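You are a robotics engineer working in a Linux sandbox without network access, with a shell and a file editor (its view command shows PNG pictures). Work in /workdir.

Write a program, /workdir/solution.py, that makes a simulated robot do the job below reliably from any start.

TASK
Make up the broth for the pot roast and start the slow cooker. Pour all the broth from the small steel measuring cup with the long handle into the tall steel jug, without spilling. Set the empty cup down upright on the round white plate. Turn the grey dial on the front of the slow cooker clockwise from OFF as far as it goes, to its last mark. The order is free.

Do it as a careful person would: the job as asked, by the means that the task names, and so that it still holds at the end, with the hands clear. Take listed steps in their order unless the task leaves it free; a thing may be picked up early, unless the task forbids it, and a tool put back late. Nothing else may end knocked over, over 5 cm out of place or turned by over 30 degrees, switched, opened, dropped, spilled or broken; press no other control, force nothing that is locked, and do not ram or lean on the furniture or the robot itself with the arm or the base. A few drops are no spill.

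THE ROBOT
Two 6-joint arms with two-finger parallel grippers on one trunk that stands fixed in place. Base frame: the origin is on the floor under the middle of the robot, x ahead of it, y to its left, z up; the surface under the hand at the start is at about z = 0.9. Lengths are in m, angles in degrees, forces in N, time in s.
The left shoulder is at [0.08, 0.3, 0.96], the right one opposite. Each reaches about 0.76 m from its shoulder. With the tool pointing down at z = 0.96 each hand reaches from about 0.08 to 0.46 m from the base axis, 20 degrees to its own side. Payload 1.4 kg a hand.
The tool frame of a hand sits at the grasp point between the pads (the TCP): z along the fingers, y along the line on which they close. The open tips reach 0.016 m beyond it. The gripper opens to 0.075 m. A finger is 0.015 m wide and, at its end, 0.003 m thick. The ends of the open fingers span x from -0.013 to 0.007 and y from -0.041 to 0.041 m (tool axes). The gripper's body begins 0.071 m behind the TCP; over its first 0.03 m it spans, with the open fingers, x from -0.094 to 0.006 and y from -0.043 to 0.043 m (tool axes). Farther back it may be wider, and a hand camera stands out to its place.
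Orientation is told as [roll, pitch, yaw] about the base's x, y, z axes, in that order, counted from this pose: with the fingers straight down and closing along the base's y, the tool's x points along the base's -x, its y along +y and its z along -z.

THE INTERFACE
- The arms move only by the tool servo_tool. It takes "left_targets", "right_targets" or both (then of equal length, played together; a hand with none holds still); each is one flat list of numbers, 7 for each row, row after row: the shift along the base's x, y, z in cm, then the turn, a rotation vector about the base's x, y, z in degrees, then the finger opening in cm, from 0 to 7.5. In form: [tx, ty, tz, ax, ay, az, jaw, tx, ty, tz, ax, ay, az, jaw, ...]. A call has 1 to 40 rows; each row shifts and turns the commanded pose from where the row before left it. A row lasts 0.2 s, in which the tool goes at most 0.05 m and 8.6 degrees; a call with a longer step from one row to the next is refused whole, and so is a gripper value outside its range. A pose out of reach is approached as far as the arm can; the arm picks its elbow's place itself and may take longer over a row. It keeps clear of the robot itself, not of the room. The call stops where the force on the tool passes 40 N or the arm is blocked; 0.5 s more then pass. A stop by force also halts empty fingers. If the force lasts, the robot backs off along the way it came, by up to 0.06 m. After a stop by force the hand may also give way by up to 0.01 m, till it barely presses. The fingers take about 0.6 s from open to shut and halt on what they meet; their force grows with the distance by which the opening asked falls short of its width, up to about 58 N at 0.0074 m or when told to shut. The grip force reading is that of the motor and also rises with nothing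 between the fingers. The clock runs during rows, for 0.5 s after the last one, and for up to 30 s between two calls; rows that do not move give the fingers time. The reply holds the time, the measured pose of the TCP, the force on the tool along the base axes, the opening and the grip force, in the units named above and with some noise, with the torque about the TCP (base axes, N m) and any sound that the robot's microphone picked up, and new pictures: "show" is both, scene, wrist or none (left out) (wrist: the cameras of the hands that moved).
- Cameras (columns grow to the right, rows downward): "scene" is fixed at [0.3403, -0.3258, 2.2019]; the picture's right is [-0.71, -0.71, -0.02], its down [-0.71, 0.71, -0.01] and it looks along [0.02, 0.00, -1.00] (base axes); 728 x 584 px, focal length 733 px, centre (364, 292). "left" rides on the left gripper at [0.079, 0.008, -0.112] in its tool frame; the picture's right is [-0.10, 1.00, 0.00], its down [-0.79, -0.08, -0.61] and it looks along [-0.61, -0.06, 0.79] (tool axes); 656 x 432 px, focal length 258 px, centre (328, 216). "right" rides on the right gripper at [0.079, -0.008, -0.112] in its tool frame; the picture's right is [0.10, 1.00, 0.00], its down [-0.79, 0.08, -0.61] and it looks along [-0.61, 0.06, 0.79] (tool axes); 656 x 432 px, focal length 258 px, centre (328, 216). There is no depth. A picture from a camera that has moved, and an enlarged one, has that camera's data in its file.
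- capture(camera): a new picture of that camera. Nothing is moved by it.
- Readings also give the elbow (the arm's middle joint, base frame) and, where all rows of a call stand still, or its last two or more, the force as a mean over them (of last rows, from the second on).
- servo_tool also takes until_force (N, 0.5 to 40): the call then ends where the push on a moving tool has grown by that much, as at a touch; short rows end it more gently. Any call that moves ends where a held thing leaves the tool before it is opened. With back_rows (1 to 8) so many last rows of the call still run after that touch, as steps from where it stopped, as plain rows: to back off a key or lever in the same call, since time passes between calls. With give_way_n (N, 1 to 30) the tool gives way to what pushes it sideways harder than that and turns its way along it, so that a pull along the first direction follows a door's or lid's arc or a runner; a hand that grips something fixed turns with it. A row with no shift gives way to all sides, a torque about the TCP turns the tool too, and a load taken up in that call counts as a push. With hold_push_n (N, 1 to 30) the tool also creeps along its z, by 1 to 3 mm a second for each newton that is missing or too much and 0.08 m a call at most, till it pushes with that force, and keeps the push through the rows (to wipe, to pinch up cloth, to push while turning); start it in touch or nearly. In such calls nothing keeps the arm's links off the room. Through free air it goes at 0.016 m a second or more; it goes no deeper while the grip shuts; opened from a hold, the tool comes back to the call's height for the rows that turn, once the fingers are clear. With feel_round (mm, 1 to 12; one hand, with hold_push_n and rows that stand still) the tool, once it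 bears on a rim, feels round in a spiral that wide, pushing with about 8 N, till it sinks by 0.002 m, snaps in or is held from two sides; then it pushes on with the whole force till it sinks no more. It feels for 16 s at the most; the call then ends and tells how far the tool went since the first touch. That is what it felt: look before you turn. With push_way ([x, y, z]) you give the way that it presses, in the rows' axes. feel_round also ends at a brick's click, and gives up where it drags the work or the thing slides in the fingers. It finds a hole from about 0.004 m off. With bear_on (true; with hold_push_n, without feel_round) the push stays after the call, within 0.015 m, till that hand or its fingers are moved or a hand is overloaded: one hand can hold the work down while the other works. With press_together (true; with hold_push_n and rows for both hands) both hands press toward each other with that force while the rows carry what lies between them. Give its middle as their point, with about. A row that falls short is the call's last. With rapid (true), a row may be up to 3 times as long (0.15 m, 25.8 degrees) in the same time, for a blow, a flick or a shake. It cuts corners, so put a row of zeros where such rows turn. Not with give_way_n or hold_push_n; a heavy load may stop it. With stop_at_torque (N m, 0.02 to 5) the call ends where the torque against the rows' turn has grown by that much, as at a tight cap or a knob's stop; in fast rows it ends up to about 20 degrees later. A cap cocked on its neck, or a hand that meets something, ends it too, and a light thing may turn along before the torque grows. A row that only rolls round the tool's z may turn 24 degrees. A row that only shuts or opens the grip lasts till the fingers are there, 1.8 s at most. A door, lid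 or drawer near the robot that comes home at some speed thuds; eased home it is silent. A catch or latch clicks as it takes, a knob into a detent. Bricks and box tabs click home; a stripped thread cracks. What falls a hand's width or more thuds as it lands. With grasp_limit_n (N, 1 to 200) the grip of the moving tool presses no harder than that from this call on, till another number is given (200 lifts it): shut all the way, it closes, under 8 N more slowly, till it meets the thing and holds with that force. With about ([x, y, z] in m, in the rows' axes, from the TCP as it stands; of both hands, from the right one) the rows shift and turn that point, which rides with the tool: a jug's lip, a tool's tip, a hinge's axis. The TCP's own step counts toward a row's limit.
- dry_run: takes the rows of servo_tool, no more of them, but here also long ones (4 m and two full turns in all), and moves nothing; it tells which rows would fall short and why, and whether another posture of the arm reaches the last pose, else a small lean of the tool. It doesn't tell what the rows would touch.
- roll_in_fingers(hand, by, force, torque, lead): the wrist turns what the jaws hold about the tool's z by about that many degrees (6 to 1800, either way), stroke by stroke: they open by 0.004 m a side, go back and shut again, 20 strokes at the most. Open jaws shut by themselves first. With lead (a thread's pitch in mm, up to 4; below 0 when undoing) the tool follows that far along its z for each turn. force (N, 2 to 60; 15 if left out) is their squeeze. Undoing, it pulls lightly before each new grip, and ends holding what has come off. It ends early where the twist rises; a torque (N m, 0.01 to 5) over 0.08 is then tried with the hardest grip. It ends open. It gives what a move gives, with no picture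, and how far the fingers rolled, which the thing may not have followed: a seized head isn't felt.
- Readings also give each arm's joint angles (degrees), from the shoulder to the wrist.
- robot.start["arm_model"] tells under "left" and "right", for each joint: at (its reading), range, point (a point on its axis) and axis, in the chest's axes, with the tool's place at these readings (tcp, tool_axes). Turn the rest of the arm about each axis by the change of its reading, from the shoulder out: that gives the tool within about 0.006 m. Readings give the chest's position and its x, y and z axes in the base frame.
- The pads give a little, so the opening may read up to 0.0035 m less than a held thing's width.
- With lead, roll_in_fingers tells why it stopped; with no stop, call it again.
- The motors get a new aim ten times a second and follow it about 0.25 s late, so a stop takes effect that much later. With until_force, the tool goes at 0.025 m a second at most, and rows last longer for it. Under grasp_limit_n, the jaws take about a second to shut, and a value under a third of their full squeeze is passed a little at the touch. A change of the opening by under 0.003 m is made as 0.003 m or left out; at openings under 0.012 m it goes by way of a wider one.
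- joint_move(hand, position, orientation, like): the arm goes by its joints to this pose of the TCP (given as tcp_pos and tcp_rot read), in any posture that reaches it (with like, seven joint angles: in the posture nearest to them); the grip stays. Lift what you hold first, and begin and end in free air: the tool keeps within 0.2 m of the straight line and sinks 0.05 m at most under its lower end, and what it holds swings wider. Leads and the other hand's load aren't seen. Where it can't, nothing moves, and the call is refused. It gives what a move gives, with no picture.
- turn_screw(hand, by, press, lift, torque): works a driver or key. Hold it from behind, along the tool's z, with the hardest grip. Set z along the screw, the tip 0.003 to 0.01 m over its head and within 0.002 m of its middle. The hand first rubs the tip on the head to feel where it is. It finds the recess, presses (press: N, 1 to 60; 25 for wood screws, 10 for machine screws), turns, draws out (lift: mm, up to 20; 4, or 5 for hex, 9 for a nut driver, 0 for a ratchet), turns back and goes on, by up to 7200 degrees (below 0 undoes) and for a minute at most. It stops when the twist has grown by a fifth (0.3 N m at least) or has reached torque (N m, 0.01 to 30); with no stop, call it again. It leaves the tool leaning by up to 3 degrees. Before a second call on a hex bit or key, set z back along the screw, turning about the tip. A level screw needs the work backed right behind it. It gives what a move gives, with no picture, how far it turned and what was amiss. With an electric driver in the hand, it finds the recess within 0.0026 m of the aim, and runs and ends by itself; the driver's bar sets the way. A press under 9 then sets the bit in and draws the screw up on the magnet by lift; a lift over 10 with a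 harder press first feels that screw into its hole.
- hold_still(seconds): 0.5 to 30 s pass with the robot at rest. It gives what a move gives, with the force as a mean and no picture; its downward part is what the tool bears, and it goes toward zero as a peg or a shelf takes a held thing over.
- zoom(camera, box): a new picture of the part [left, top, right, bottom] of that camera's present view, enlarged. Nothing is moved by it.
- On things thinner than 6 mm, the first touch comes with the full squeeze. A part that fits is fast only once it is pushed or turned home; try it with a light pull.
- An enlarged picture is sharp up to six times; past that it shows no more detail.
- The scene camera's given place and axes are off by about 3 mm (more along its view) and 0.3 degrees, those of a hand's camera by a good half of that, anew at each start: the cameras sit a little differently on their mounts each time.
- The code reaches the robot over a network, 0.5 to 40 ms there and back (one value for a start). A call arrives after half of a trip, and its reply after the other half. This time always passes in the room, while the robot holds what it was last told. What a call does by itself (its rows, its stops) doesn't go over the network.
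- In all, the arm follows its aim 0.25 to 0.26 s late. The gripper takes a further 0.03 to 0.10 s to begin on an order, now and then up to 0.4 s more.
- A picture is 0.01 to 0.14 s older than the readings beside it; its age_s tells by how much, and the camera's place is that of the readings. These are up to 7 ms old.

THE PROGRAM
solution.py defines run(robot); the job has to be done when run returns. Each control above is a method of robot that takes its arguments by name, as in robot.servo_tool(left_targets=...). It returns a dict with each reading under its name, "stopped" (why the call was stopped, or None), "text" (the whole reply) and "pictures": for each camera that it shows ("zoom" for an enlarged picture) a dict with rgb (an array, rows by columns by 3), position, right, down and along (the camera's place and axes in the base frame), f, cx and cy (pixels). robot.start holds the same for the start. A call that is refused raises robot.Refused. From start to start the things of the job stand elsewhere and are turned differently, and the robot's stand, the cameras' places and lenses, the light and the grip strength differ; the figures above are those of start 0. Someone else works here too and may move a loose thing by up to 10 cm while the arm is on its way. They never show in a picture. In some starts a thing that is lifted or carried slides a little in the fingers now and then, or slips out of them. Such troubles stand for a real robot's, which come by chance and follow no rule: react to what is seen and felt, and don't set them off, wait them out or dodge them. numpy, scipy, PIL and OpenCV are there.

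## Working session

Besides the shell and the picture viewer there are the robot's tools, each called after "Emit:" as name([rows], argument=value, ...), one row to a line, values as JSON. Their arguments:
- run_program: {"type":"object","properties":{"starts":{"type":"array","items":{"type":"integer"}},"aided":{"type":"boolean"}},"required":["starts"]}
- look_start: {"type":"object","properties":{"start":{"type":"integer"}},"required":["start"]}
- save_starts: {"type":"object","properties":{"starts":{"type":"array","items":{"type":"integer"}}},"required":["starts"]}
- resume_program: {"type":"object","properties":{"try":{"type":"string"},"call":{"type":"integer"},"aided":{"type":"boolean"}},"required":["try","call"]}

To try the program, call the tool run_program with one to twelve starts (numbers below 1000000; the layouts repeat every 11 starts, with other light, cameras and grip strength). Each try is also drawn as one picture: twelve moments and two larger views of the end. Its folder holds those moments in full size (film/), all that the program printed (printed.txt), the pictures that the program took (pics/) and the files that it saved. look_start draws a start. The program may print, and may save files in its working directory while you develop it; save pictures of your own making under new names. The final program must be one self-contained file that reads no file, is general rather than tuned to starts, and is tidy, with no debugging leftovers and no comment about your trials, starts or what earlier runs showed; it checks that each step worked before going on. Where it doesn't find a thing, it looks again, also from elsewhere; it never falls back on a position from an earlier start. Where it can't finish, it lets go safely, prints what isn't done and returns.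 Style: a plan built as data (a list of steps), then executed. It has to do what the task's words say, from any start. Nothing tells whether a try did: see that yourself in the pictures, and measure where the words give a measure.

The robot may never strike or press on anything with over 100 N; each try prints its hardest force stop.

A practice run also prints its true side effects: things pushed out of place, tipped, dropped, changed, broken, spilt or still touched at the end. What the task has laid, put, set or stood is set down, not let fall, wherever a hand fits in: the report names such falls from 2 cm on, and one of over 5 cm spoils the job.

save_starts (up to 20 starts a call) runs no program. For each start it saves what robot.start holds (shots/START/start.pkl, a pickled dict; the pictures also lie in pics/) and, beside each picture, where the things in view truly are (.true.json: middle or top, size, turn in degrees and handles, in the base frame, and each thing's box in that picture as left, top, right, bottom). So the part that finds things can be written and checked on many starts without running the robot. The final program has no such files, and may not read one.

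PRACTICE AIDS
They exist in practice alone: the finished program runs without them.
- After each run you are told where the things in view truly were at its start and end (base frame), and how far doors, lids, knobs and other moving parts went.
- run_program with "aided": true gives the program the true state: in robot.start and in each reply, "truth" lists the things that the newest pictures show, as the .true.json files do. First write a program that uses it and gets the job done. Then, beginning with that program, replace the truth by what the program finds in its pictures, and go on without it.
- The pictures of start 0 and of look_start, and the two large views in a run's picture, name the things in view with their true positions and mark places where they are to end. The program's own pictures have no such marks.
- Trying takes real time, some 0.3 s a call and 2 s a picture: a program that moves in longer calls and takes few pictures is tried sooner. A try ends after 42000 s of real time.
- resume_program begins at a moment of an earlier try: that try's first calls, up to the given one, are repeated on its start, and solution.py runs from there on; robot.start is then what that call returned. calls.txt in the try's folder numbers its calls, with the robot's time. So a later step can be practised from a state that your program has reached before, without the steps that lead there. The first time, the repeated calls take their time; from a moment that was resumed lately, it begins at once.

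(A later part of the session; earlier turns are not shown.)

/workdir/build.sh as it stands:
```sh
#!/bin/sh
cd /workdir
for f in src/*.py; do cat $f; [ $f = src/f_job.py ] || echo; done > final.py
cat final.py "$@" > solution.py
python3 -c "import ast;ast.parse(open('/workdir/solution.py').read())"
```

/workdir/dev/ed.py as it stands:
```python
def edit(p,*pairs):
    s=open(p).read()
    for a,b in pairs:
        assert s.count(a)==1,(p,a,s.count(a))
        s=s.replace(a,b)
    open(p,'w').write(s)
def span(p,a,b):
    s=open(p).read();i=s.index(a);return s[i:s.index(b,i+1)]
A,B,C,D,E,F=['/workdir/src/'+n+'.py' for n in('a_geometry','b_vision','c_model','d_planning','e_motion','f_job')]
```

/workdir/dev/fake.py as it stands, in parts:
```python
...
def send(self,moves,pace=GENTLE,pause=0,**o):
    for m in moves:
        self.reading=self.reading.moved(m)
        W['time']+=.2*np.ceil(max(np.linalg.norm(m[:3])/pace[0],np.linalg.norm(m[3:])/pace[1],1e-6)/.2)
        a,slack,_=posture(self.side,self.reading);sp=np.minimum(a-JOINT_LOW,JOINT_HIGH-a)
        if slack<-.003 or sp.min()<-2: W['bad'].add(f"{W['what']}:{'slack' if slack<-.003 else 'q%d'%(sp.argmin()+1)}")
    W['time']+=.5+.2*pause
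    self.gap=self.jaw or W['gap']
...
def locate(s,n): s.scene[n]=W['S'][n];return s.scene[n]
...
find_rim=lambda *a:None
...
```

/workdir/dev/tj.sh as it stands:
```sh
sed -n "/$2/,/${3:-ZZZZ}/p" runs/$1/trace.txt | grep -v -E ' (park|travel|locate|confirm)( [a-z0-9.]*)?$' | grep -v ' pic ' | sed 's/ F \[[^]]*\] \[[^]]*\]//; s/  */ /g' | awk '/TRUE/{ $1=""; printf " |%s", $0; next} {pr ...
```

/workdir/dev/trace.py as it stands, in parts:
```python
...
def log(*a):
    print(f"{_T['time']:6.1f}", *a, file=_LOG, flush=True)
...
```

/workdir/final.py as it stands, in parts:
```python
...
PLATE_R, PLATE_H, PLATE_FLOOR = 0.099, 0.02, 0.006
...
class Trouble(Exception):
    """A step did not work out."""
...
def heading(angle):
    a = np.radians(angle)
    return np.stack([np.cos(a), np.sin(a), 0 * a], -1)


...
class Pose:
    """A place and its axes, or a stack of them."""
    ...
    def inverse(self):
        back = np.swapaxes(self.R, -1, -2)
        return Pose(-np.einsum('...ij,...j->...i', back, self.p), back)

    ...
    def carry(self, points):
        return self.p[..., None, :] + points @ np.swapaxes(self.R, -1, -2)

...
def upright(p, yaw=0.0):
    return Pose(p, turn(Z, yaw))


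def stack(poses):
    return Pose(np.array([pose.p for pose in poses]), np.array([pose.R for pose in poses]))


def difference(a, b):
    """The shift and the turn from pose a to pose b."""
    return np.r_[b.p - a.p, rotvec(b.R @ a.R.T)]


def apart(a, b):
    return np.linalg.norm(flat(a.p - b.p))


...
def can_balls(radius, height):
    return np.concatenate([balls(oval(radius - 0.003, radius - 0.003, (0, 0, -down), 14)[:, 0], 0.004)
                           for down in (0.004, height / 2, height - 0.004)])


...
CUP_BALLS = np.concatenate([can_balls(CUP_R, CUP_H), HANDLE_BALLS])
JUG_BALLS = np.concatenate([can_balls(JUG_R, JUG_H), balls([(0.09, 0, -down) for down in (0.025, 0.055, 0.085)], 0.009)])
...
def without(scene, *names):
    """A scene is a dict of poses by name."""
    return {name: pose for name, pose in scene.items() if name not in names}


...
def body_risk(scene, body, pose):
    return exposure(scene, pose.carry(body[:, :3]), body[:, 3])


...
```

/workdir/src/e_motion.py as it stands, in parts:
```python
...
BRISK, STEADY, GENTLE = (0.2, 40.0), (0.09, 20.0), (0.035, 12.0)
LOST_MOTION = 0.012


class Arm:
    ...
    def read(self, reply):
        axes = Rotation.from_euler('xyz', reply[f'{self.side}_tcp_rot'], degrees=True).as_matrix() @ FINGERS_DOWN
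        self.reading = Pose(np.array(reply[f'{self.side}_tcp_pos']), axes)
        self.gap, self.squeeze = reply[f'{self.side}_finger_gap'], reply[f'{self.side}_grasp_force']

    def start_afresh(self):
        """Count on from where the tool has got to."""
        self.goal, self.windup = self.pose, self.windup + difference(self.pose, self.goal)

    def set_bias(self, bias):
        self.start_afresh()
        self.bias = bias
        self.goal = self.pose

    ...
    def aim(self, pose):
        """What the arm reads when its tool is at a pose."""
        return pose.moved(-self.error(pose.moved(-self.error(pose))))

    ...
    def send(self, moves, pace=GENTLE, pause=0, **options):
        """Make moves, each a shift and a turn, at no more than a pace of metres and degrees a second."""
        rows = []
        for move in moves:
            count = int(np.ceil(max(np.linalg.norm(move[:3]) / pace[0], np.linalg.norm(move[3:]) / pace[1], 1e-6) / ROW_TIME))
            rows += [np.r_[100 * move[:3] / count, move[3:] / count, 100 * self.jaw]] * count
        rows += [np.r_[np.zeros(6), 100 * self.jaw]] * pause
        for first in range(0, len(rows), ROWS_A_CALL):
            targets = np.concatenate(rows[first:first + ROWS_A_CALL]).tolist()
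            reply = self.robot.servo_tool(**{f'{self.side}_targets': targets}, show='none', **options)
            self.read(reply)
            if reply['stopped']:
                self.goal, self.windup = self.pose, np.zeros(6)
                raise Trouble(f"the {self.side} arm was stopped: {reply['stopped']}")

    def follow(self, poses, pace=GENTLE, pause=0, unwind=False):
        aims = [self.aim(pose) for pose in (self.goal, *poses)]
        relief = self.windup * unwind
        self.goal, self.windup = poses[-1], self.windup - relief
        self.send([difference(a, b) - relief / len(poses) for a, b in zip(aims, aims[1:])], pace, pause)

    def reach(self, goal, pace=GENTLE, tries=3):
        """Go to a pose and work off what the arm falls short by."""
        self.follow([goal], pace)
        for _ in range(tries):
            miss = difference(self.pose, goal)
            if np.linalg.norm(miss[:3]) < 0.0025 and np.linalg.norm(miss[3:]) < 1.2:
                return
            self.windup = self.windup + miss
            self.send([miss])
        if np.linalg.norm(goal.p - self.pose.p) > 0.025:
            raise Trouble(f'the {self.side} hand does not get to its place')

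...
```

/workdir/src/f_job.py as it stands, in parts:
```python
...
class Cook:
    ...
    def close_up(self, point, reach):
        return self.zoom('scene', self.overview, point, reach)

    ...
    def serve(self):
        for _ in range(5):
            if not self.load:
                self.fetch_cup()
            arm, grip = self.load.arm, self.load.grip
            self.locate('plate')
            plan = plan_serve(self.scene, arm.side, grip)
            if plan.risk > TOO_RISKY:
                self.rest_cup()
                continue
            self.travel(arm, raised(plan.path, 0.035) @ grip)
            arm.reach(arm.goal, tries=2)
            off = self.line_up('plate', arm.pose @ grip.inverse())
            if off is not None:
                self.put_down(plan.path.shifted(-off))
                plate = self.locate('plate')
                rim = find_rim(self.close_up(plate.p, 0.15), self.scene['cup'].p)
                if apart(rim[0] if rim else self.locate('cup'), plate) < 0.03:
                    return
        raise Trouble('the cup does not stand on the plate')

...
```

```bash
cd /workdir && sh dev/tj.sh 029_start14 'STEP set' 'STEP turn' | grep -v " # " | head -40; echo; sh dev/tj.sh 029_start103 'STEP put the' | head -60
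```

```text
 98.6 STEP set the empty cup on the plate
 98.6 plate [0.588 0.345 0.92 ] yaw 1 merit 0.48
 114.2 find_rim [0.574 0.348 0.992] yaw 2 merit 0.67
 114.2 line_up [-0.014 0.005 0. ]
 114.2 put_down
 119.7 let_go
 133.4 plate [0.588 0.345 0.92 ] yaw -3 merit 0.46
 133.4 find_rim [0.581 0.341 0.957] yaw 6 merit 0.60
 133.4 STEP make room in front of the dial
 133.4 jug [ 0.575 -0.322 1.027] yaw 68 merit 0.58
 133.4 safest reach the dial: right risk 0.82 cost 0.84 lean 72 at [-0.028 -0. 0.002]
 133.4 safest move the jug aside: right risk 0.20 cost 0.58 lean 48 at [-0.051 -0.013 -0.012]
 133.4 move_jug
 138.8 confirm cup 0.02
 138.8 cup [0.581 0.341 0.951] yaw -105 merit 0.60
 138.8 TROUBLE confirm the cup has been moved
 138.8 TROUBLE move_jug the cup has been moved
 138.8 recover
 142.4 jug [ 0.574 -0.322 1.027] yaw 66 merit 0.58
 142.4 safest reach the dial: right risk 0.82 cost 0.84 lean 72 at [-0.028 -0. 0.002]
 142.4 safest move the jug aside: right risk 0.20 cost 0.58 lean 48 at [-0.05 -0.015 -0.012]
 142.4 move_jug
 147.2 confirm cup 0.02
 147.2 cup [0.582 0.341 0.951] yaw -105 merit 0.57
 147.2 confirm jug 0.008
 147.2 jug [ 0.574 -0.322 1.027] yaw 66 merit 0.59
 147.2 confirm plate 0.02
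 147.2 plate [0.588 0.345 0.92 ] yaw -2 merit 0.47
 147.2 sight merit 0.68 shift [-6.545 -1.523 8.979] turn [ 1.3 -1.3 1.4]
 147.2 learn [ 0.4 0.8 0.3 -0.4 1.3 0.3] [ 4. 3. -0.]
 158.8 put_down
 162.0 let_go
 170.2 jug [ 0.595 -0.467 1.027] yaw 72 merit 0.58
 170.2 STEP turn the dial to its last mark


 199.7 STEP put the jug back
 199.7 jug [0.585 0.011 1.027] yaw -102 merit 0.64
 199.7 safest put the jug back: right risk 0.58 cost 0.69 lean 60 at [ 0.047 0.025 -0.012]
 199.7 move_jug
 204.8 r # 119 20 [ 0.478 -0.068 1.142] err [ 1. -1. -0.] [ 0.9 0.4 -1.6] gap 0.0448 0.0 
 204.8 confirm cup 0.02
 204.8 cup [0.606 0.283 0.951] yaw -174 merit 0.51
 204.8 confirm jug 0.008
 204.8 jug [0.585 0.01 1.027] yaw -104 merit 0.65
 204.8 confirm plate 0.02
 204.8 plate [0.607 0.283 0.92 ] yaw 2 merit 0.60
 204.8 sight merit 0.68 shift [-6.912 -5.815 4.849] turn [-0.2 -0.5 0.9]
 204.8 learn [ 0.8 -0.4 1.9 -6.4 1.3 -1.4] [-18. -1. -0.]
 207.8 r # 124 7 [ 0.56 -0.045 1.077] err [-5. 2. 7.] [ 0.3 -0.4 -0.2] gap 0.0448 0.1 
 208.7 r # 125 2 [ 0.566 -0.048 1.066] err [ 1. -0. -4.] [-0.1 0.4 -0.3] gap 0.0448 0.1 
 211.2 r # 126 10 [ 0.6 -0.04 1.013] err [ 1. -0. -2.] [-0.3 0.6 -0.2] gap 0.0448 0.1 
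 211.9 r # 127 1 [ 0.601 -0.039 1.013] err [ 2. 1. -2.] [0.1 0. 0.1] gap 0.0448 0.1 
 212.7 r # 128 1 [ 0.6 -0.04 1.009] err [ 1. -0. -6.] [-0.2 0.3 0.1] gap 0.0448 0.1 
 213.4 r # 129 1 [ 0.599 -0.041 1.008] err [-0. -1. -7.] [-0.5 0.7 0.1] gap 0.0448 0.0 
 215.1 r # 130 3 [ 0.599 -0.037 1.01 ] err [-0. 3. -5.] [-0.1 0.3 0.9] gap 0.0084 50.8 
 221.2 r # 131 26 [ 0.69 -0.191 1.012] err [ -6. -4. -14.] [-0.3 2.8 -1.2] gap 0.0 39.2 stopped in row 26 (right hand): the held thing left the tool; the commanded pose is now the measured o
 221.2 TROUBLE move_jug the right arm was stopped: stopped in row 26 (right hand): the held thing left the tool; the commanded pose is now the measured one
 221.2 recover
 221.2 let_go
 222.5 r # 132 3 [ 0.692 -0.191 1.044] err [ 2. 0. 32.] [ 0.4 -3.8 0. ] gap 0.0452 0.0 
 223.4 r # 133 11 [ 0.692 -0.191 1.039] err [ 48. 19. -48.] [-0.1 0.6 -0. ] gap 0.0452 0.1 right hand out of reach, approached as far as the arm can: row 2 (row 2: the arm is stretched; shor
 224.4 r # 134 2 [ 0.688 -0.192 1.05 ] err [ 45. 18. -71.] [ 0. 0.1 -0. ] gap 0.0452 0.1 right hand out of reach, approached as far as the arm can: row 1 (row 1: the arm is stretched; short 
 229.3 r # 135 21 [ 0.22 -0.466 1.072] err [ 50. 24. -48.] [-0.1 -2.7 0.4] gap 0.0452 0.0 
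 230.5 r # 136 3 [ 0.223 -0.461 1.075] err [ 53. 29. -45.] [ 0.3 -4.7 0.2] gap 0.0452 0.0 
 230.5 jug [ 0.643 -0.118 1.027] yaw -96 merit 0.63
 230.5 safest put the jug back: right risk 0.52 cost 0.92 lean 60 at [ 0.043 0.03 -0.012]
 230.5 move_jug
 235.4 r # 138 19 [ 0.569 -0.124 1.099] err [ 52. 26. -43.] [ 3.5 -2.7 0. ] gap 0.0452 0.0 
 235.4 confirm cup 0.02
 235.4 cup [0.606 0.284 0.951] yaw -174 merit 0.50
 235.4 confirm jug 0.008
 235.4 jug [ 0.643 -0.118 1.027] yaw -96 merit 0.63
 235.4 confirm plate 0.02
 235.4 plate [0.607 0.283 0.92 ] yaw 4 merit 0.60
 235.4 sight merit 0.62 shift [ -6.043 -4.89 -17.005] turn [0.5 5.4 0. ]
 235.4 learn [ 0.5 -0.6 -0.3 -2.2 0.9 -1. ] [-5. 2. -0.]
 238.2 r # 143 6 [ 0.635 -0.176 1.072] err [-3. 3. 2.] [-0.2 0.4 0.3] gap 0.0452 0.1 
 238.9 r # 144 1 [ 0.639 -0.179 1.075] err [2. 0. 5.] [-0.1 -0.9 0.1] gap 0.0452 0.1 
 241.4 r # 145 10 [ 0.67 -0.168 1.02 ] err [ 2. -4. 5.] [-0.3 -0.7 0.5] gap 0.0452 0.0 
 242.2 r # 146 1 [ 0.671 -0.164 1.017] err [2. 0. 2.] [ 0.2 -0.4 0. ] gap 0.0452 0.0 
 242.9 r # 147 1 [ 0.671 -0.164 1.016] err [2. 0. 1.] [ 0.3 -0.5 0.1] gap 0.0452 0.3 
 244.2 r # 148 3 [ 0.67 -0.157 1.018] err [1. 7. 3.] [ 1.2 -0.8 0.7] gap 0.0084 51.0 
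 246.7 r # 149 10 [ 0.678 -0.168 1.021] err [-15. 15. -13.] [0.9 4.1 1. ] gap 0.0072 50.7 
 246.7 put_down
 247.9 r # 150 3 [ 0.676 -0.171 1.02 ] err [-17. 12. 4.] [1.5 3.2 1.3] gap 0.0072 51.2 
 249.0 r # 151 3 [ 0.69 -0.178 1.022] err [-2. 4. 6.] [1.1 0.1 0.1] gap 0.0072 51.1 
 249.9 r # 152 2 [ 0.692 -0.18 1.022] err [-1. 2. 6.] [1. 0.1 0.1] gap 0.0072 50.9 
 249.9 let_go
 251.2 r # 153 3 [ 0.707 -0.187 1.022] err [15. -5. 6.] [-1.6 -4.1 -0.3] gap 0.0452 0.9 
 254.0 r # 154 11 [ 0.67 -0.217 1.039] err [ 10. -4. -21.] [-1.1 -0.3 -1. ] gap 0.0452 0.1 
 254.9 r # 155 2 [ 0.662 -0.223 1.065] err [ 2. -11. -31.] [-1.6 2.3 -1.7] gap 0.0452 0.1 
 259.4 r # 156 19 [ 0.229 -0.463 1.081] err [ 59. 28. -39.] [-0. -5.5 0.9] gap 0.0452 0.0 
 259.4 jug [ 0.664 -0.146 1.027] yaw -102 merit 0.61
 259.4 jug [ 0.664 -0.146 1.027] yaw -102 merit 0.61
```

View /workdir/runs/029_start103/film.png

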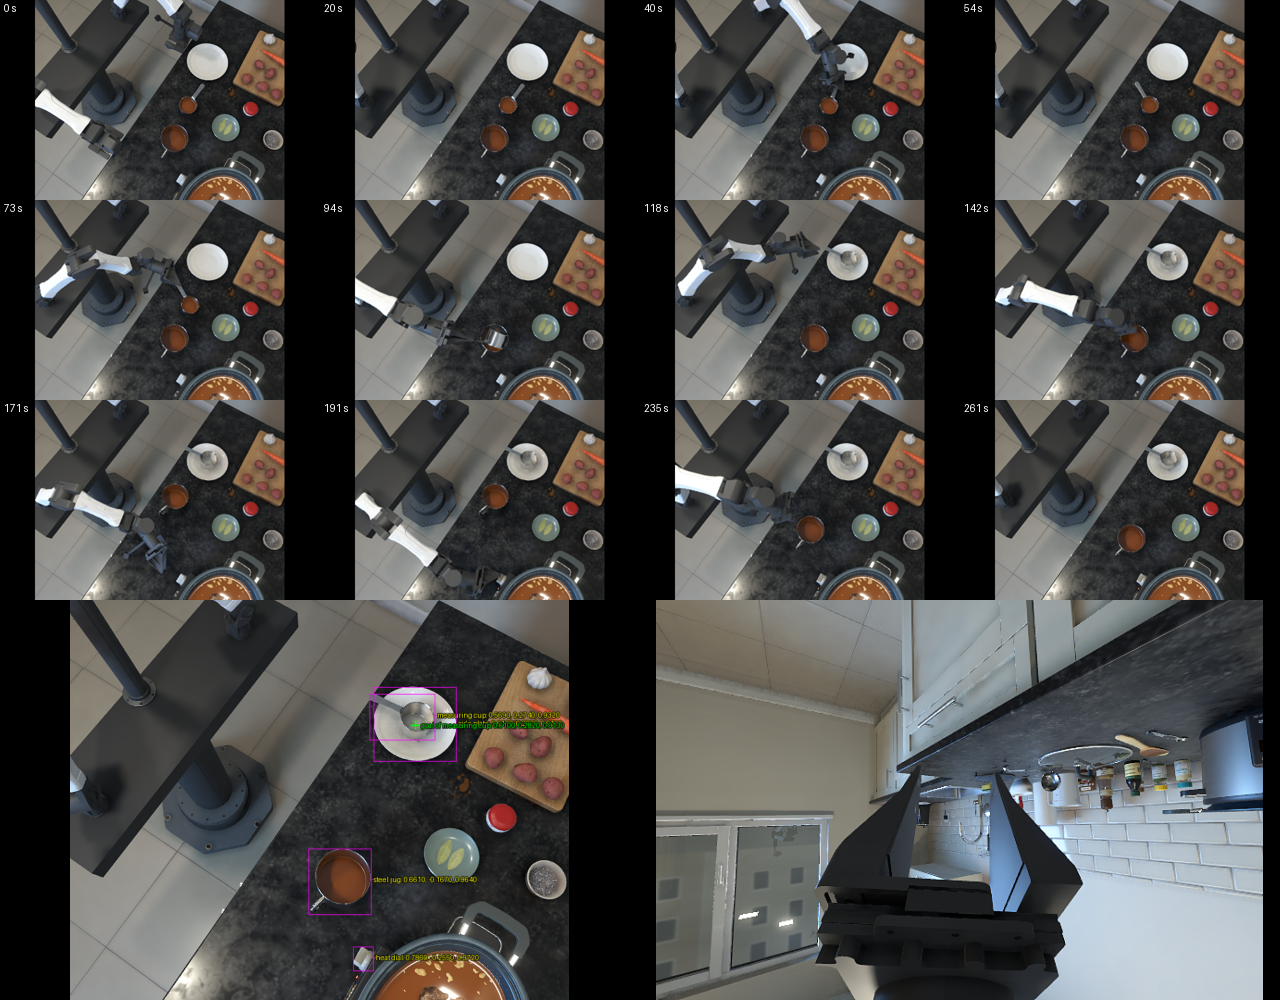

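```bash
cd /workdir && grep -h "out of reach" runs/029_start103/trace.txt | cut -c1-700; grep -c "out of reach" runs/02[6-9]*/trace.txt | grep -v ":0"; grep -h "out of reach" runs/02[6-9]*/trace.txt | grep -v "  22[34]" | cut -c1-420 | head; sed -n '/ 215.1/,/ 224.4/p' runs/029_start103/trace.txt | cut -c1-600
```

```text
 223.4     r # 133 11 [ 0.692 -0.191  1.039] err [ 48.  19. -48.] [-0.1  0.6 -0. ] gap 0.0452 0.1 F [-0.8, 0.2, 0.0] [0.04, -0.12, 0.01]  right hand out of reach, approached as far as the arm can: row 2 (row 2: the arm is stretched; short by 0.007 m and 0.0 degrees)
 224.4     r # 134 2 [ 0.688 -0.192  1.05 ] err [ 45.  18. -71.] [ 0.   0.1 -0. ] gap 0.0452 0.1 F [0.5, 0.6, -0.2] [-0.01, 0.02, -0.03]  right hand out of reach, approached as far as the arm can: row 1 (row 1: the arm is stretched; short by 0.009 m and 0.0 degrees)
runs/026_start7/trace.txt:1
runs/026_start9/trace.txt:2
runs/027_start1/trace.txt:1
runs/028_start21/trace.txt:2
runs/028_start23/trace.txt:1
runs/029_start103/trace.txt:2
 184.2     r # 106 3 [ 0.77  -0.207  0.979] err [ 1. -1.  6.] [-1.4 -3.7  2.9] gap 0.0355 0.1 F [-0.2, -0.9, 0.1] [-0.06, 0.01, -0.07]  right hand out of reach, approached as far as the arm can: row 1 (row 1: the arm can't take that pose from this posture; short by 0.0 m and 3.0 degrees)
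 178.0     r # 103 3 [ 0.633 -0.355  1.009] err [-3.  3. -2.] [0.  0.5 0.5] gap 0.0449 0.0 F [-1.9, 0.4, -2.0] [-0.04, 0.01, 0.04]  right hand out of reach, approached as far as the arm can: row 1 (row 1: the arm can't take that pose from this posture; short by 0.0 m and 4.0 degrees)
 181.6     r # 105 2 [ 0.602 -0.37   1.107] err [ 12. -11.  10.] [-0.3 -1.5 -0.7] gap 0.0449 0.1 F [-2.5, 1.6, 0.7] [0.02, -0.05, -0.09]  right hand out of reach, approached as far as the arm can: row 2 (row 2: the arm can't take that pose from this posture; short by 0.009 m and 0.0 degrees)
 139.9     r # 87 3 [ 0.657 -0.417  0.977] err [-9. -7.  3.] [-2.3 -3.4  3.8] gap 0.0355 0.0 F [-0.7, 0.5, -1.3] [-0.02, -0.06, 0.0]  right hand out of reach, approached as far as the arm can: row 1 (row 1: the arm can't take that pose from this posture; short by 0.0 m and 5.0 degrees)
 218.9     r # 130 3 [ 0.619 -0.202  1.014] err [-2.  1.  2.] [ 0.   0.1 -0.5] gap 0.0448 0.0 F [1.4, -0.1, 0.2] [-0.03, 0.01, -0.02]  right hand out of reach, approached as far as the arm can: row 1 (row 1: the arm can't take that pose from this posture; short by 0.0 m and 3.0 degrees)
 222.3     r # 132 2 [ 0.588 -0.191  1.092] err [12. -1. -9.] [ 0.4 -0.6  0.4] gap 0.0448 0.0 F [1.7, -0.3, 1.8] [0.01, 0.01, 0.05]  right hand out of reach, approached as far as the arm can: row 1 (row 1: the arm can't take that pose from this posture; short by 0.005 m and 0.0 degrees)
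 142.1     r # 89 3 [ 0.663 -0.418  0.976] err [-7. -6.  2.] [-1.8 -2.9  3.4] gap 0.0358 0.0 F [0.5, -0.7, -0.4] [-0.09, -0.03, 0.06]  right hand out of reach, approached as far as the arm can: row 1 (row 1: the arm can't take that pose from this posture; short by 0.0 m and 3.0 degrees)
 223.4     r # 133 11 [ 0.692 -0.191  1.039] err [ 48.  19. -48.] [-0.1  0.6 -0. ] gap 0.0452 0.1 F [-0.8, 0.2, 0.0] [0.04, -0.12, 0.01]  right hand out of reach, approached as far as the arm can: row 2 (row 2: the arm is stretched; short by 0.007 m and 0.0 degrees)
 224.4     r # 134 2 [ 0.688 -0.192  1.05 ] err [ 45.  18. -71.] [ 0.   0.1 -0. ] gap 0.0452 0.1 F [0.5, 0.6, -0.2] [-0.01, 0.02, -0.03]  right hand out of reach, approached as far as the arm can: row 1 (row 1: the arm is stretched; short by 0.009 m and 0.0 degrees)
 215.1     r # 130 3 [ 0.599 -0.037  1.01 ] err [-0.  3. -5.] [-0.1  0.3  0.9] gap 0.0084 50.8 F [4.6, 2.6, 0.3] [-0.04, 0.1, 0.0] 
 221.2     r # 131 26 [ 0.69  -0.191  1.012] err [ -6.  -4. -14.] [-0.3  2.8 -1.2] gap 0.0 39.2 F [5.5, -0.1, -1.6] [0.0, 0.17, 0.01] stopped in row 26 (right hand): the held thing left the tool; the commanded pose is now the measured one stopped in row 26 (right hand): the held thing left the tool; the commanded pose is now the measured one
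 221.2   TROUBLE move_jug the right arm was stopped: stopped in row 26 (right hand): the held thing left the tool; the commanded pose is now the measured one
 221.2 recover
 221.2 let_go
 222.5     r # 132 3 [ 0.692 -0.191  1.044] err [ 2.  0. 32.] [ 0.4 -3.8  0. ] gap 0.0452 0.0 F [0.9, 0.0, 1.1] [0.02, 0.02, -0.01] 
 223.4     r # 133 11 [ 0.692 -0.191  1.039] err [ 48.  19. -48.] [-0.1  0.6 -0. ] gap 0.0452 0.1 F [-0.8, 0.2, 0.0] [0.04, -0.12, 0.01]  right hand out of reach, approached as far as the arm can: row 2 (row 2: the arm is stretched; short by 0.007 m and 0.0 degrees)
 224.4     r # 134 2 [ 0.688 -0.192  1.05 ] err [ 45.  18. -71.] [ 0.   0.1 -0. ] gap 0.0452 0.1 F [0.5, 0.6, -0.2] [-0.01, 0.02, -0.03]  right hand out of reach, approached as far as the arm can: row 1 (row 1: the arm is stretched; short by 0.009 m and 0.0 degrees)
```

```bash
cd /workdir && grep -H "moved" runs/*/printed.txt | cut -c1-150; python3 - <<'E'
import glob,re
import numpy as np
# largest jump between successive true places of things that are not being handled
for f in sorted(glob.glob('runs/02[6-9]*/trace.txt')):
    pl=[np.array([float(x) for x in m.split()]) for m in re.findall(r'   plate \[([^\]]*)\]',open(f).read())]
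    pl=np.array(pl)
    print(f.split('/')[1],'plate spread mm',(np.ptp(pl,axis=0)[:2]*1000).round(), end=' | ')
E
```

```text
runs/029_start14/printed.txt:Trying to make room in front of the dial: the cup has been moved.
026_start4 plate spread mm [0. 1.] | 026_start7 plate spread mm [0. 1.] | 026_start9 plate spread mm [2. 2.] | 027_start1 plate spread mm [0. 0.] | 027_start10 plate spread mm [1. 0.] | 027_start16 plate spread mm [1. 0.] | 027_start8 plate spread mm [0. 0.] | 028_start14 plate spread mm [0. 2.] | 028_start18 plate spread mm [1. 1.] | 028_start21 plate spread mm [0. 0.] | 028_start22 plate spread mm [2. 0.] | 028_start23 plate spread mm [0. 0.] | 028_start27 plate spread mm [1. 0.] | 029_start101 plate spread mm [1. 0.] | 029_start102 plate spread mm [0. 1.] | 029_start103 plate spread mm [1. 0.] | 029_start104 plate spread mm [0. 0.] | 029_start105 plate spread mm [1. 1.] | 029_start14 plate spread mm [0. 2.] | 029_start2 plate spread mm [0. 0.] | 029_start6 plate spread mm [1. 0.] | 
```

```bash
cd /workdir && python3 - <<'E'
exec(open('/workdir/dev/ed.py').read())
edit(E,('''        """Make moves, each a shift and a turn, at no more than a pace of metres and degrees a second."""
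''','''        """Make moves, each a shift and a turn, at no more than a pace of metres and degrees a second.

        Tells whether all were made: a call ends at a row that is out of reach.
        """
'''),
('''            if reply['stopped']:
                self.goal, self.windup = self.pose, np.zeros(6)
                raise Trouble(f"the {self.side} arm was stopped: {reply['stopped']}")

    def follow(self, poses, pace=GENTLE, pause=0, unwind=False):
        aims = [self.aim(pose) for pose in (self.goal, *poses)]
        relief = self.windup * unwind
        self.goal, self.windup = poses[-1], self.windup - relief
        self.send([difference(a, b) - relief / len(poses) for a, b in zip(aims, aims[1:])], pace, pause)
''','''            if reply['stopped'] or 'out of reach' in reply['text']:
                self.goal, self.windup = self.pose, np.zeros(6)
                if reply['stopped']:
                    raise Trouble(f"the {self.side} arm was stopped: {reply['stopped']}")
                return False
        return True

    def follow(self, poses, pace=GENTLE, pause=0, unwind=False):
        """Go through poses, leaving out any that prove to be out of reach."""
        while poses:
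            aims = [self.aim(pose) for pose in (self.goal, *poses)]
            relief = self.windup * unwind
            self.goal, self.windup = poses[-1], self.windup - relief
            if self.send([difference(a, b) - relief / len(poses) for a, b in zip(aims, aims[1:])], pace, pause):
                return
            nearest = np.argmin([np.linalg.norm(difference(self.pose, pose) * MILLIMETRES) for pose in poses])
            poses = poses[nearest + 1:]
'''),
('''            self.windup = self.windup + miss
            self.send([miss])
''','''            self.start_afresh()
            self.follow([goal])
'''),
('''LOST_MOTION = 0.012
''','''LOST_MOTION = 0.012
MILLIMETRES = np.repeat([1000.0, 2.0], 3)  # what a metre of shift and a degree of turn come to at the hand
'''))
edit(F,('''                plate = self.locate('plate')
                rim = find_rim(self.close_up(plate.p, 0.15), self.scene['cup'].p)
                if apart(rim[0] if rim else self.locate('cup'), plate) < 0.03:
                    return
''','''                plate, cup = self.locate('plate'), self.scene['cup']
                rim = find_rim(self.close_up(plate.p, 0.15), cup.p)
                self.scene['cup'] = Pose(rim[0].p, cup.R) if rim else self.locate('cup')
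                if apart(self.scene['cup'], plate) < 0.03:
                    return
'''))
E
./build.sh dev/trace.py; grep -n "follow(" src/*.py | cut -c1-170; cat dev/fake.py | head -70
```

```text
src/e_motion.py:81:    def follow(self, poses, pace=GENTLE, pause=0, unwind=False):
src/e_motion.py:94:        self.follow([goal], pace)
src/e_motion.py:100:            self.follow([goal])
src/e_motion.py:111:        self.follow([raised(goal, 0.006)], unwind=True)
src/e_motion.py:114:            self.follow([raised(self.goal, -0.005)])
src/e_motion.py:116:                self.follow([raised(self.goal, 0.006)])
src/e_motion.py:124:        self.follow([start, backed(start)])
src/e_motion.py:125:        self.follow([withdrawn(backed(start, 0.02))], STEADY)
src/f_job.py:126:            arm.follow(plan_route(without(self.scene, 'cup'), arm.side, arm.goal, goal, arm.gap, cup_in_hand(grip)), STEADY)
src/f_job.py:130:            arm.follow(plan_route(self.scene, arm.side, arm.goal, goal, arm.jaw), BRISK, unwind=True)
src/f_job.py:182:        arm.follow(list(way), (0.05, 10.0))
src/f_job.py:191:        arm.follow([Pose(flat(above.p) + arm.goal.p[2] * Z, at.R), raised(before, 0.02)], STEADY)
src/f_job.py:197:        arm.follow([raised(at, 0.012)])
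src/f_job.py:220:        arm.follow([arm.goal.shifted(0.012 * unit(tools.p[-2] - tools.p[-1])), withdrawn(arm.goal)])
src/f_job.py:241:                arm.follow(between(arm.goal, upright(held.p + 0.03 * Z, held.yaw) @ grip, SWIVEL[arm.side]), STEADY)
src/f_job.py:256:            arm.follow([Pose(arm.goal.p + (1.05 - arm.goal.p[2]) * Z, tool_axes(25.0, facing(arm.side, arm.goal.p)))], BRISK)
src/f_job.py:284:        arm.follow([tool(at, HOVER) for at in np.linspace(DIAL_OFF, angle, 6)], STEADY)
src/f_job.py:290:        arm.follow([tool(at) for at in np.linspace(angle, DIAL_LAST + DIAL_OVERTURN, 28)], (0.05, 30.0), pause=2)
src/f_job.py:291:        arm.follow([tool(DIAL_LAST + 3)])
src/f_job.py:293:        arm.follow([tool(DIAL_LAST, HOVER)])
src/f_job.py:316:        arm.follow(tools[1:], (0.1, 40.0), pause=8)
src/f_job.py:317:        arm.follow(tools[-3::-2], (0.12, 42.0), pause=3)
"""Offline run of the whole plan with ideal arms and true poses, to test the planners."""
import sys,time,pickle,io,contextlib;sys.path.insert(0,'/workdir/dev')
from col import layout
import glob
for f in sorted(glob.glob('/workdir/src/*.py')): exec(open(f).read())
np.set_printoptions(suppress=True,precision=3,linewidth=160)
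def scene_of(i):
    L=layout(i%11);ck=upright(L['piv'],bearing(L['ax']))
    return dict(cooker=ck,dial=ck,jug=upright(np.r_[L['jug'][:2],1.027],bearing(L['jdir'])),cup=upright(np.r_[L['cup'][:2],.951],bearing(L['hdir'])),plate=upright(np.r_[L['plate'][:2],.92]))
W={}
class FakeRobot:
    class Refused(Exception): pass
    def __init__(s,i): s.start=pickle.load(open(f'/workdir/shots/{i%99}/start.pkl','rb'))
def note(x): W['notes'].append(x)
def send(self,moves,pace=GENTLE,pause=0,**o):
    for m in moves:
        self.reading=self.reading.moved(m)
        W['time']+=.2*np.ceil(max(np.linalg.norm(m[:3])/pace[0],np.linalg.norm(m[3:])/pace[1],1e-6)/.2)
        a,slack,_=posture(self.side,self.reading);sp=np.minimum(a-JOINT_LOW,JOINT_HIGH-a)
        if slack<-.003 or sp.min()<-2: W['bad'].add(f"{W['what']}:{'slack' if slack<-.003 else 'q%d'%(sp.argmin()+1)}")
    W['time']+=.5+.2*pause
    self.gap=self.jaw or W['gap']
Arm.send=send
Arm.set_down=lambda s,g:s.reach(g)
Cook.capture=lambda s,c:s.overview
Cook.close_up=lambda s,p,r:s.overview
def locate(s,n): s.scene[n]=W['S'][n];return s.scene[n]
Cook.locate=locate
Cook.confirm=lambda *a:None
Cook.sight=lambda s,a,n,p:(None,s.scene[n])
Cook.line_up=lambda s,*a:np.zeros(3)
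for n in FINDERS: FINDERS[n]=lambda v,**k:None
find_rim=lambda *a:None
is_broth=lambda c:np.zeros(len(c),bool)
clutter=lambda *a:0.
def dial_angle(v,c): W['dial']=-W['dial'];return W['dial'],2.
def wrapm(name,before=None,after=None):
    f=getattr(Cook,name)
    def g(s,*a,**k):
        W['what']=name
        if before: before(s,*a)
        r=f(s,*a,**k)
        if after: after(s,*a)
        return r
    setattr(Cook,name,g)
lean_of=lambda R: round(float(np.degrees(np.arccos(-R[2,2]))))
def b_take(s,name,arm,grip): W['gap']={'jug':.005,'cup':.002}[name]
wrapm('take',b_take)
wrapm('lift_cup',lambda s,plan:note(f"cup:{plan.side[0]} r{plan.risk:.2f} c{plan.cost:.2f} phi{abs(wrap(bearing(plan.grip.R[:,2])-180)):.0f}"))
wrapm('move_jug',lambda s,pl:note(f"jug>{s.scene['cooker'].inverse().carry(pl.path[-1].p[None])[0,:2].round(2)}{pl.side[0]} r{pl.risk:.2f}"+('' if s.overview.sees(pl.path[-1].carry(JUG_RIM[:,0])).all() else 'HIDDEN')))
_ps=plan_serve
def plan_serve(*a): r=_ps(*a);W['sr']=r.risk;return r
def b_put(s,pose): W['S'][s.load.name]=pose
wrapm('put_down',b_put)
def a_swing(s,st):
    cup=W['S']['cup'];a=bearing(st.path.p-cup.p);sense=np.sign(wrap(a[-1]-a[-2]))
    tool=st.path[-1];mid=(tool@finger_pusher(tool.R).inverse()).p
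    new=bearing(mid-cup.p)+sense*14
    note(f"swing:{st.side[0]} r{st.risk:.2f} {cup.yaw:.0f}>{wrap(new):.0f}");W['S']['cup']=upright(cup.p,new)
wrapm('swing_handle',None,a_swing)
wrapm('rest_cup',lambda s:note('rest'))
wrapm('travel');wrapm('let_go')
_pd=plan_dial
def plan_dial(S): W['gap']=.011;return _pd(S)
_pp=safest
def safest(o,what):
    r=_pp(o,what)
    if what in('pour','move the jug'): note(f'{what[:4]}:{r.side[0]} r{r.risk:.2f}')
    if what=='reach the dial': W['dr']=r.risk
    return r
```

```bash
cd /workdir && sed -i 's/^    self.gap=self.jaw or W\[.gap.\]/&\n    return True/' dev/fake.py && python3 dev/fake.py 2>&1 | cut -c1-220 | tail -12
cat > dev/moved.py <<'E'


# ======================= development: pretend that things were moved after they were looked at
import inspect
_M = {'done': set()}
def _displace(cook, name):
    rng = _M.setdefault('rng', np.random.default_rng(int(abs(cook.robot.start['left_tcp_pos'][0] + cook.robot.start['right_tcp_pos'][1]) * 1e7) + int(cook.overview.f * 100)))
    real, ck = cook.scene[name], cook.scene['cooker']
    body = {'cup': CUP_BALLS, 'jug': JUG_BALLS, 'plate': can_balls(PLATE_R, PLATE_H)}[name]
    for _ in range(300):
        fake = upright(real.p + rng.uniform(0.03, 0.1) * heading(rng.uniform(0, 360)), real.yaw + rng.uniform(-20, 20))
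        out = -ck.inverse().carry(fake.p[None])[0, 0]
        rest = without(cook.scene, name, *(['cup'] if cook.load else []))
        if out < 0.286 - {'cup': .05, 'jug': .06, 'plate': .08}[name] and body_risk(rest, body[body[:, 2] > -0.01], fake) < 0.6:
            cook.scene[name] = fake
            log('FAKE', name, 'believed off by', (fake.p - real.p).round(3))
            return fake
    return real
_locate = Cook.locate
def _locate2(self, name):
    pose = _locate(self, name)
    callers = [f.function for f in inspect.stack()[1:4]]
    for key in (('cup', 'fetch_cup'), ('plate', 'serve'), ('jug', 'make_room')):
        if key[0] == name and key[1] == callers[0] and key not in _M['done'] and (name != 'jug' or self.poured):
            _M['done'].add(key); return _displace(self, name)
    return pose
Cook.locate = _locate2
_lift = Cook.lift_cup
def _lift2(self, plan):
    _lift(self, plan)
    if 'lift' not in _M['done']:
        _M['done'].add('lift'); _displace(self, 'jug')
Cook.lift_cup = _lift2
E
./build.sh dev/trace.py dev/moved.py
```

```text
0 cup:r r0.41 c1.01 phi100 | pour:r r0.00 | jug>[-0.13  0.24]r r0.25 | jug>[-0.13  0.01]r r0.25 serve r0.47 dial r0.36 T131 cpu6 
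1 cup:l r0.36 c0.86 phi40 | pour:l r0.00 | jug>[-0.2   0.27]r r0.19 | jug>[-0.23  0.14]r r0.29 serve r0.49 dial r0.36 T132 cpu6 
2 cup:r r0.35 c0.84 phi40 | pour:r r0.00 | jug>[-0.17 -0.24]r r0.19 | jug>[-0.14  0.03]r r0.19 serve r0.48 dial r0.36 T142 cpu6 
3 jug>[-0.22 -0.05]r r0.19 | cup:r r0.36 c0.90 phi60 | pour:r r0.00 | jug>[-0.2  -0.27]r r0.21 | jug>[-0.22  0.04]r r0.22 serve r0.51 dial r0.72 T175 cpu12 
4 swing:l r0.38 86>156 | cup:r r0.35 c0.85 phi40 | pour:r r0.00 | jug>[-0.2   0.27]r r0.44 | jug>[-0.12  0.12]r r0.66 serve r0.49 dial r0.57 T173 cpu16 
5 swing:r r0.31 5>60 | swing:l r0.20 60>120 | cup:r r0.36 c0.86 phi60 | pour:r r0.00 | jug>[-0.2   0.24]r r0.35 | jug>[-0.15  0.06]r r0.32 serve r0.49 dial r0.57 T198 cpu24 
6 cup:r r0.37 c0.88 phi30 | pour:r r0.00 | jug>[-0.17  0.27]l r0.31 | jug>[-0.2   0.09]r r0.24 serve r0.50 dial r0.36 T144 cpu6 
7 swing:l r0.14 -3>-63 | cup:r r0.36 c0.86 phi60 | pour:r r0.00 | jug>[-0.13 -0.21]r r0.32 | jug>[-0.12 -0.04]r r0.34 serve r0.49 dial r0.72 T176 cpu25 
8 cup:l r0.35 c0.86 phi70 | pour:l r0.01 | jug>[-0.2  -0.24]r r0.21 | jug>[-0.21  0.07]r r0.21 serve r0.50 dial r0.72 T144 cpu6 
9 cup:r r0.36 c0.85 phi40 | pour:r r0.00 | jug>[-0.2   0.24]r r0.25 | jug>[-0.17 -0.  ]r r0.20 serve r0.48 dial r0.54 T148 cpu6 
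10 jug>[-0.18 -0.09]r r0.20 | cup:r r0.37 c0.89 phi80 | pour:r r0.00 | jug>[-0.2   0.24]r r0.42 | jug>[-0.18  0.  ]r r0.31 serve r0.52 dial r0.57 T177 cpu12 
```

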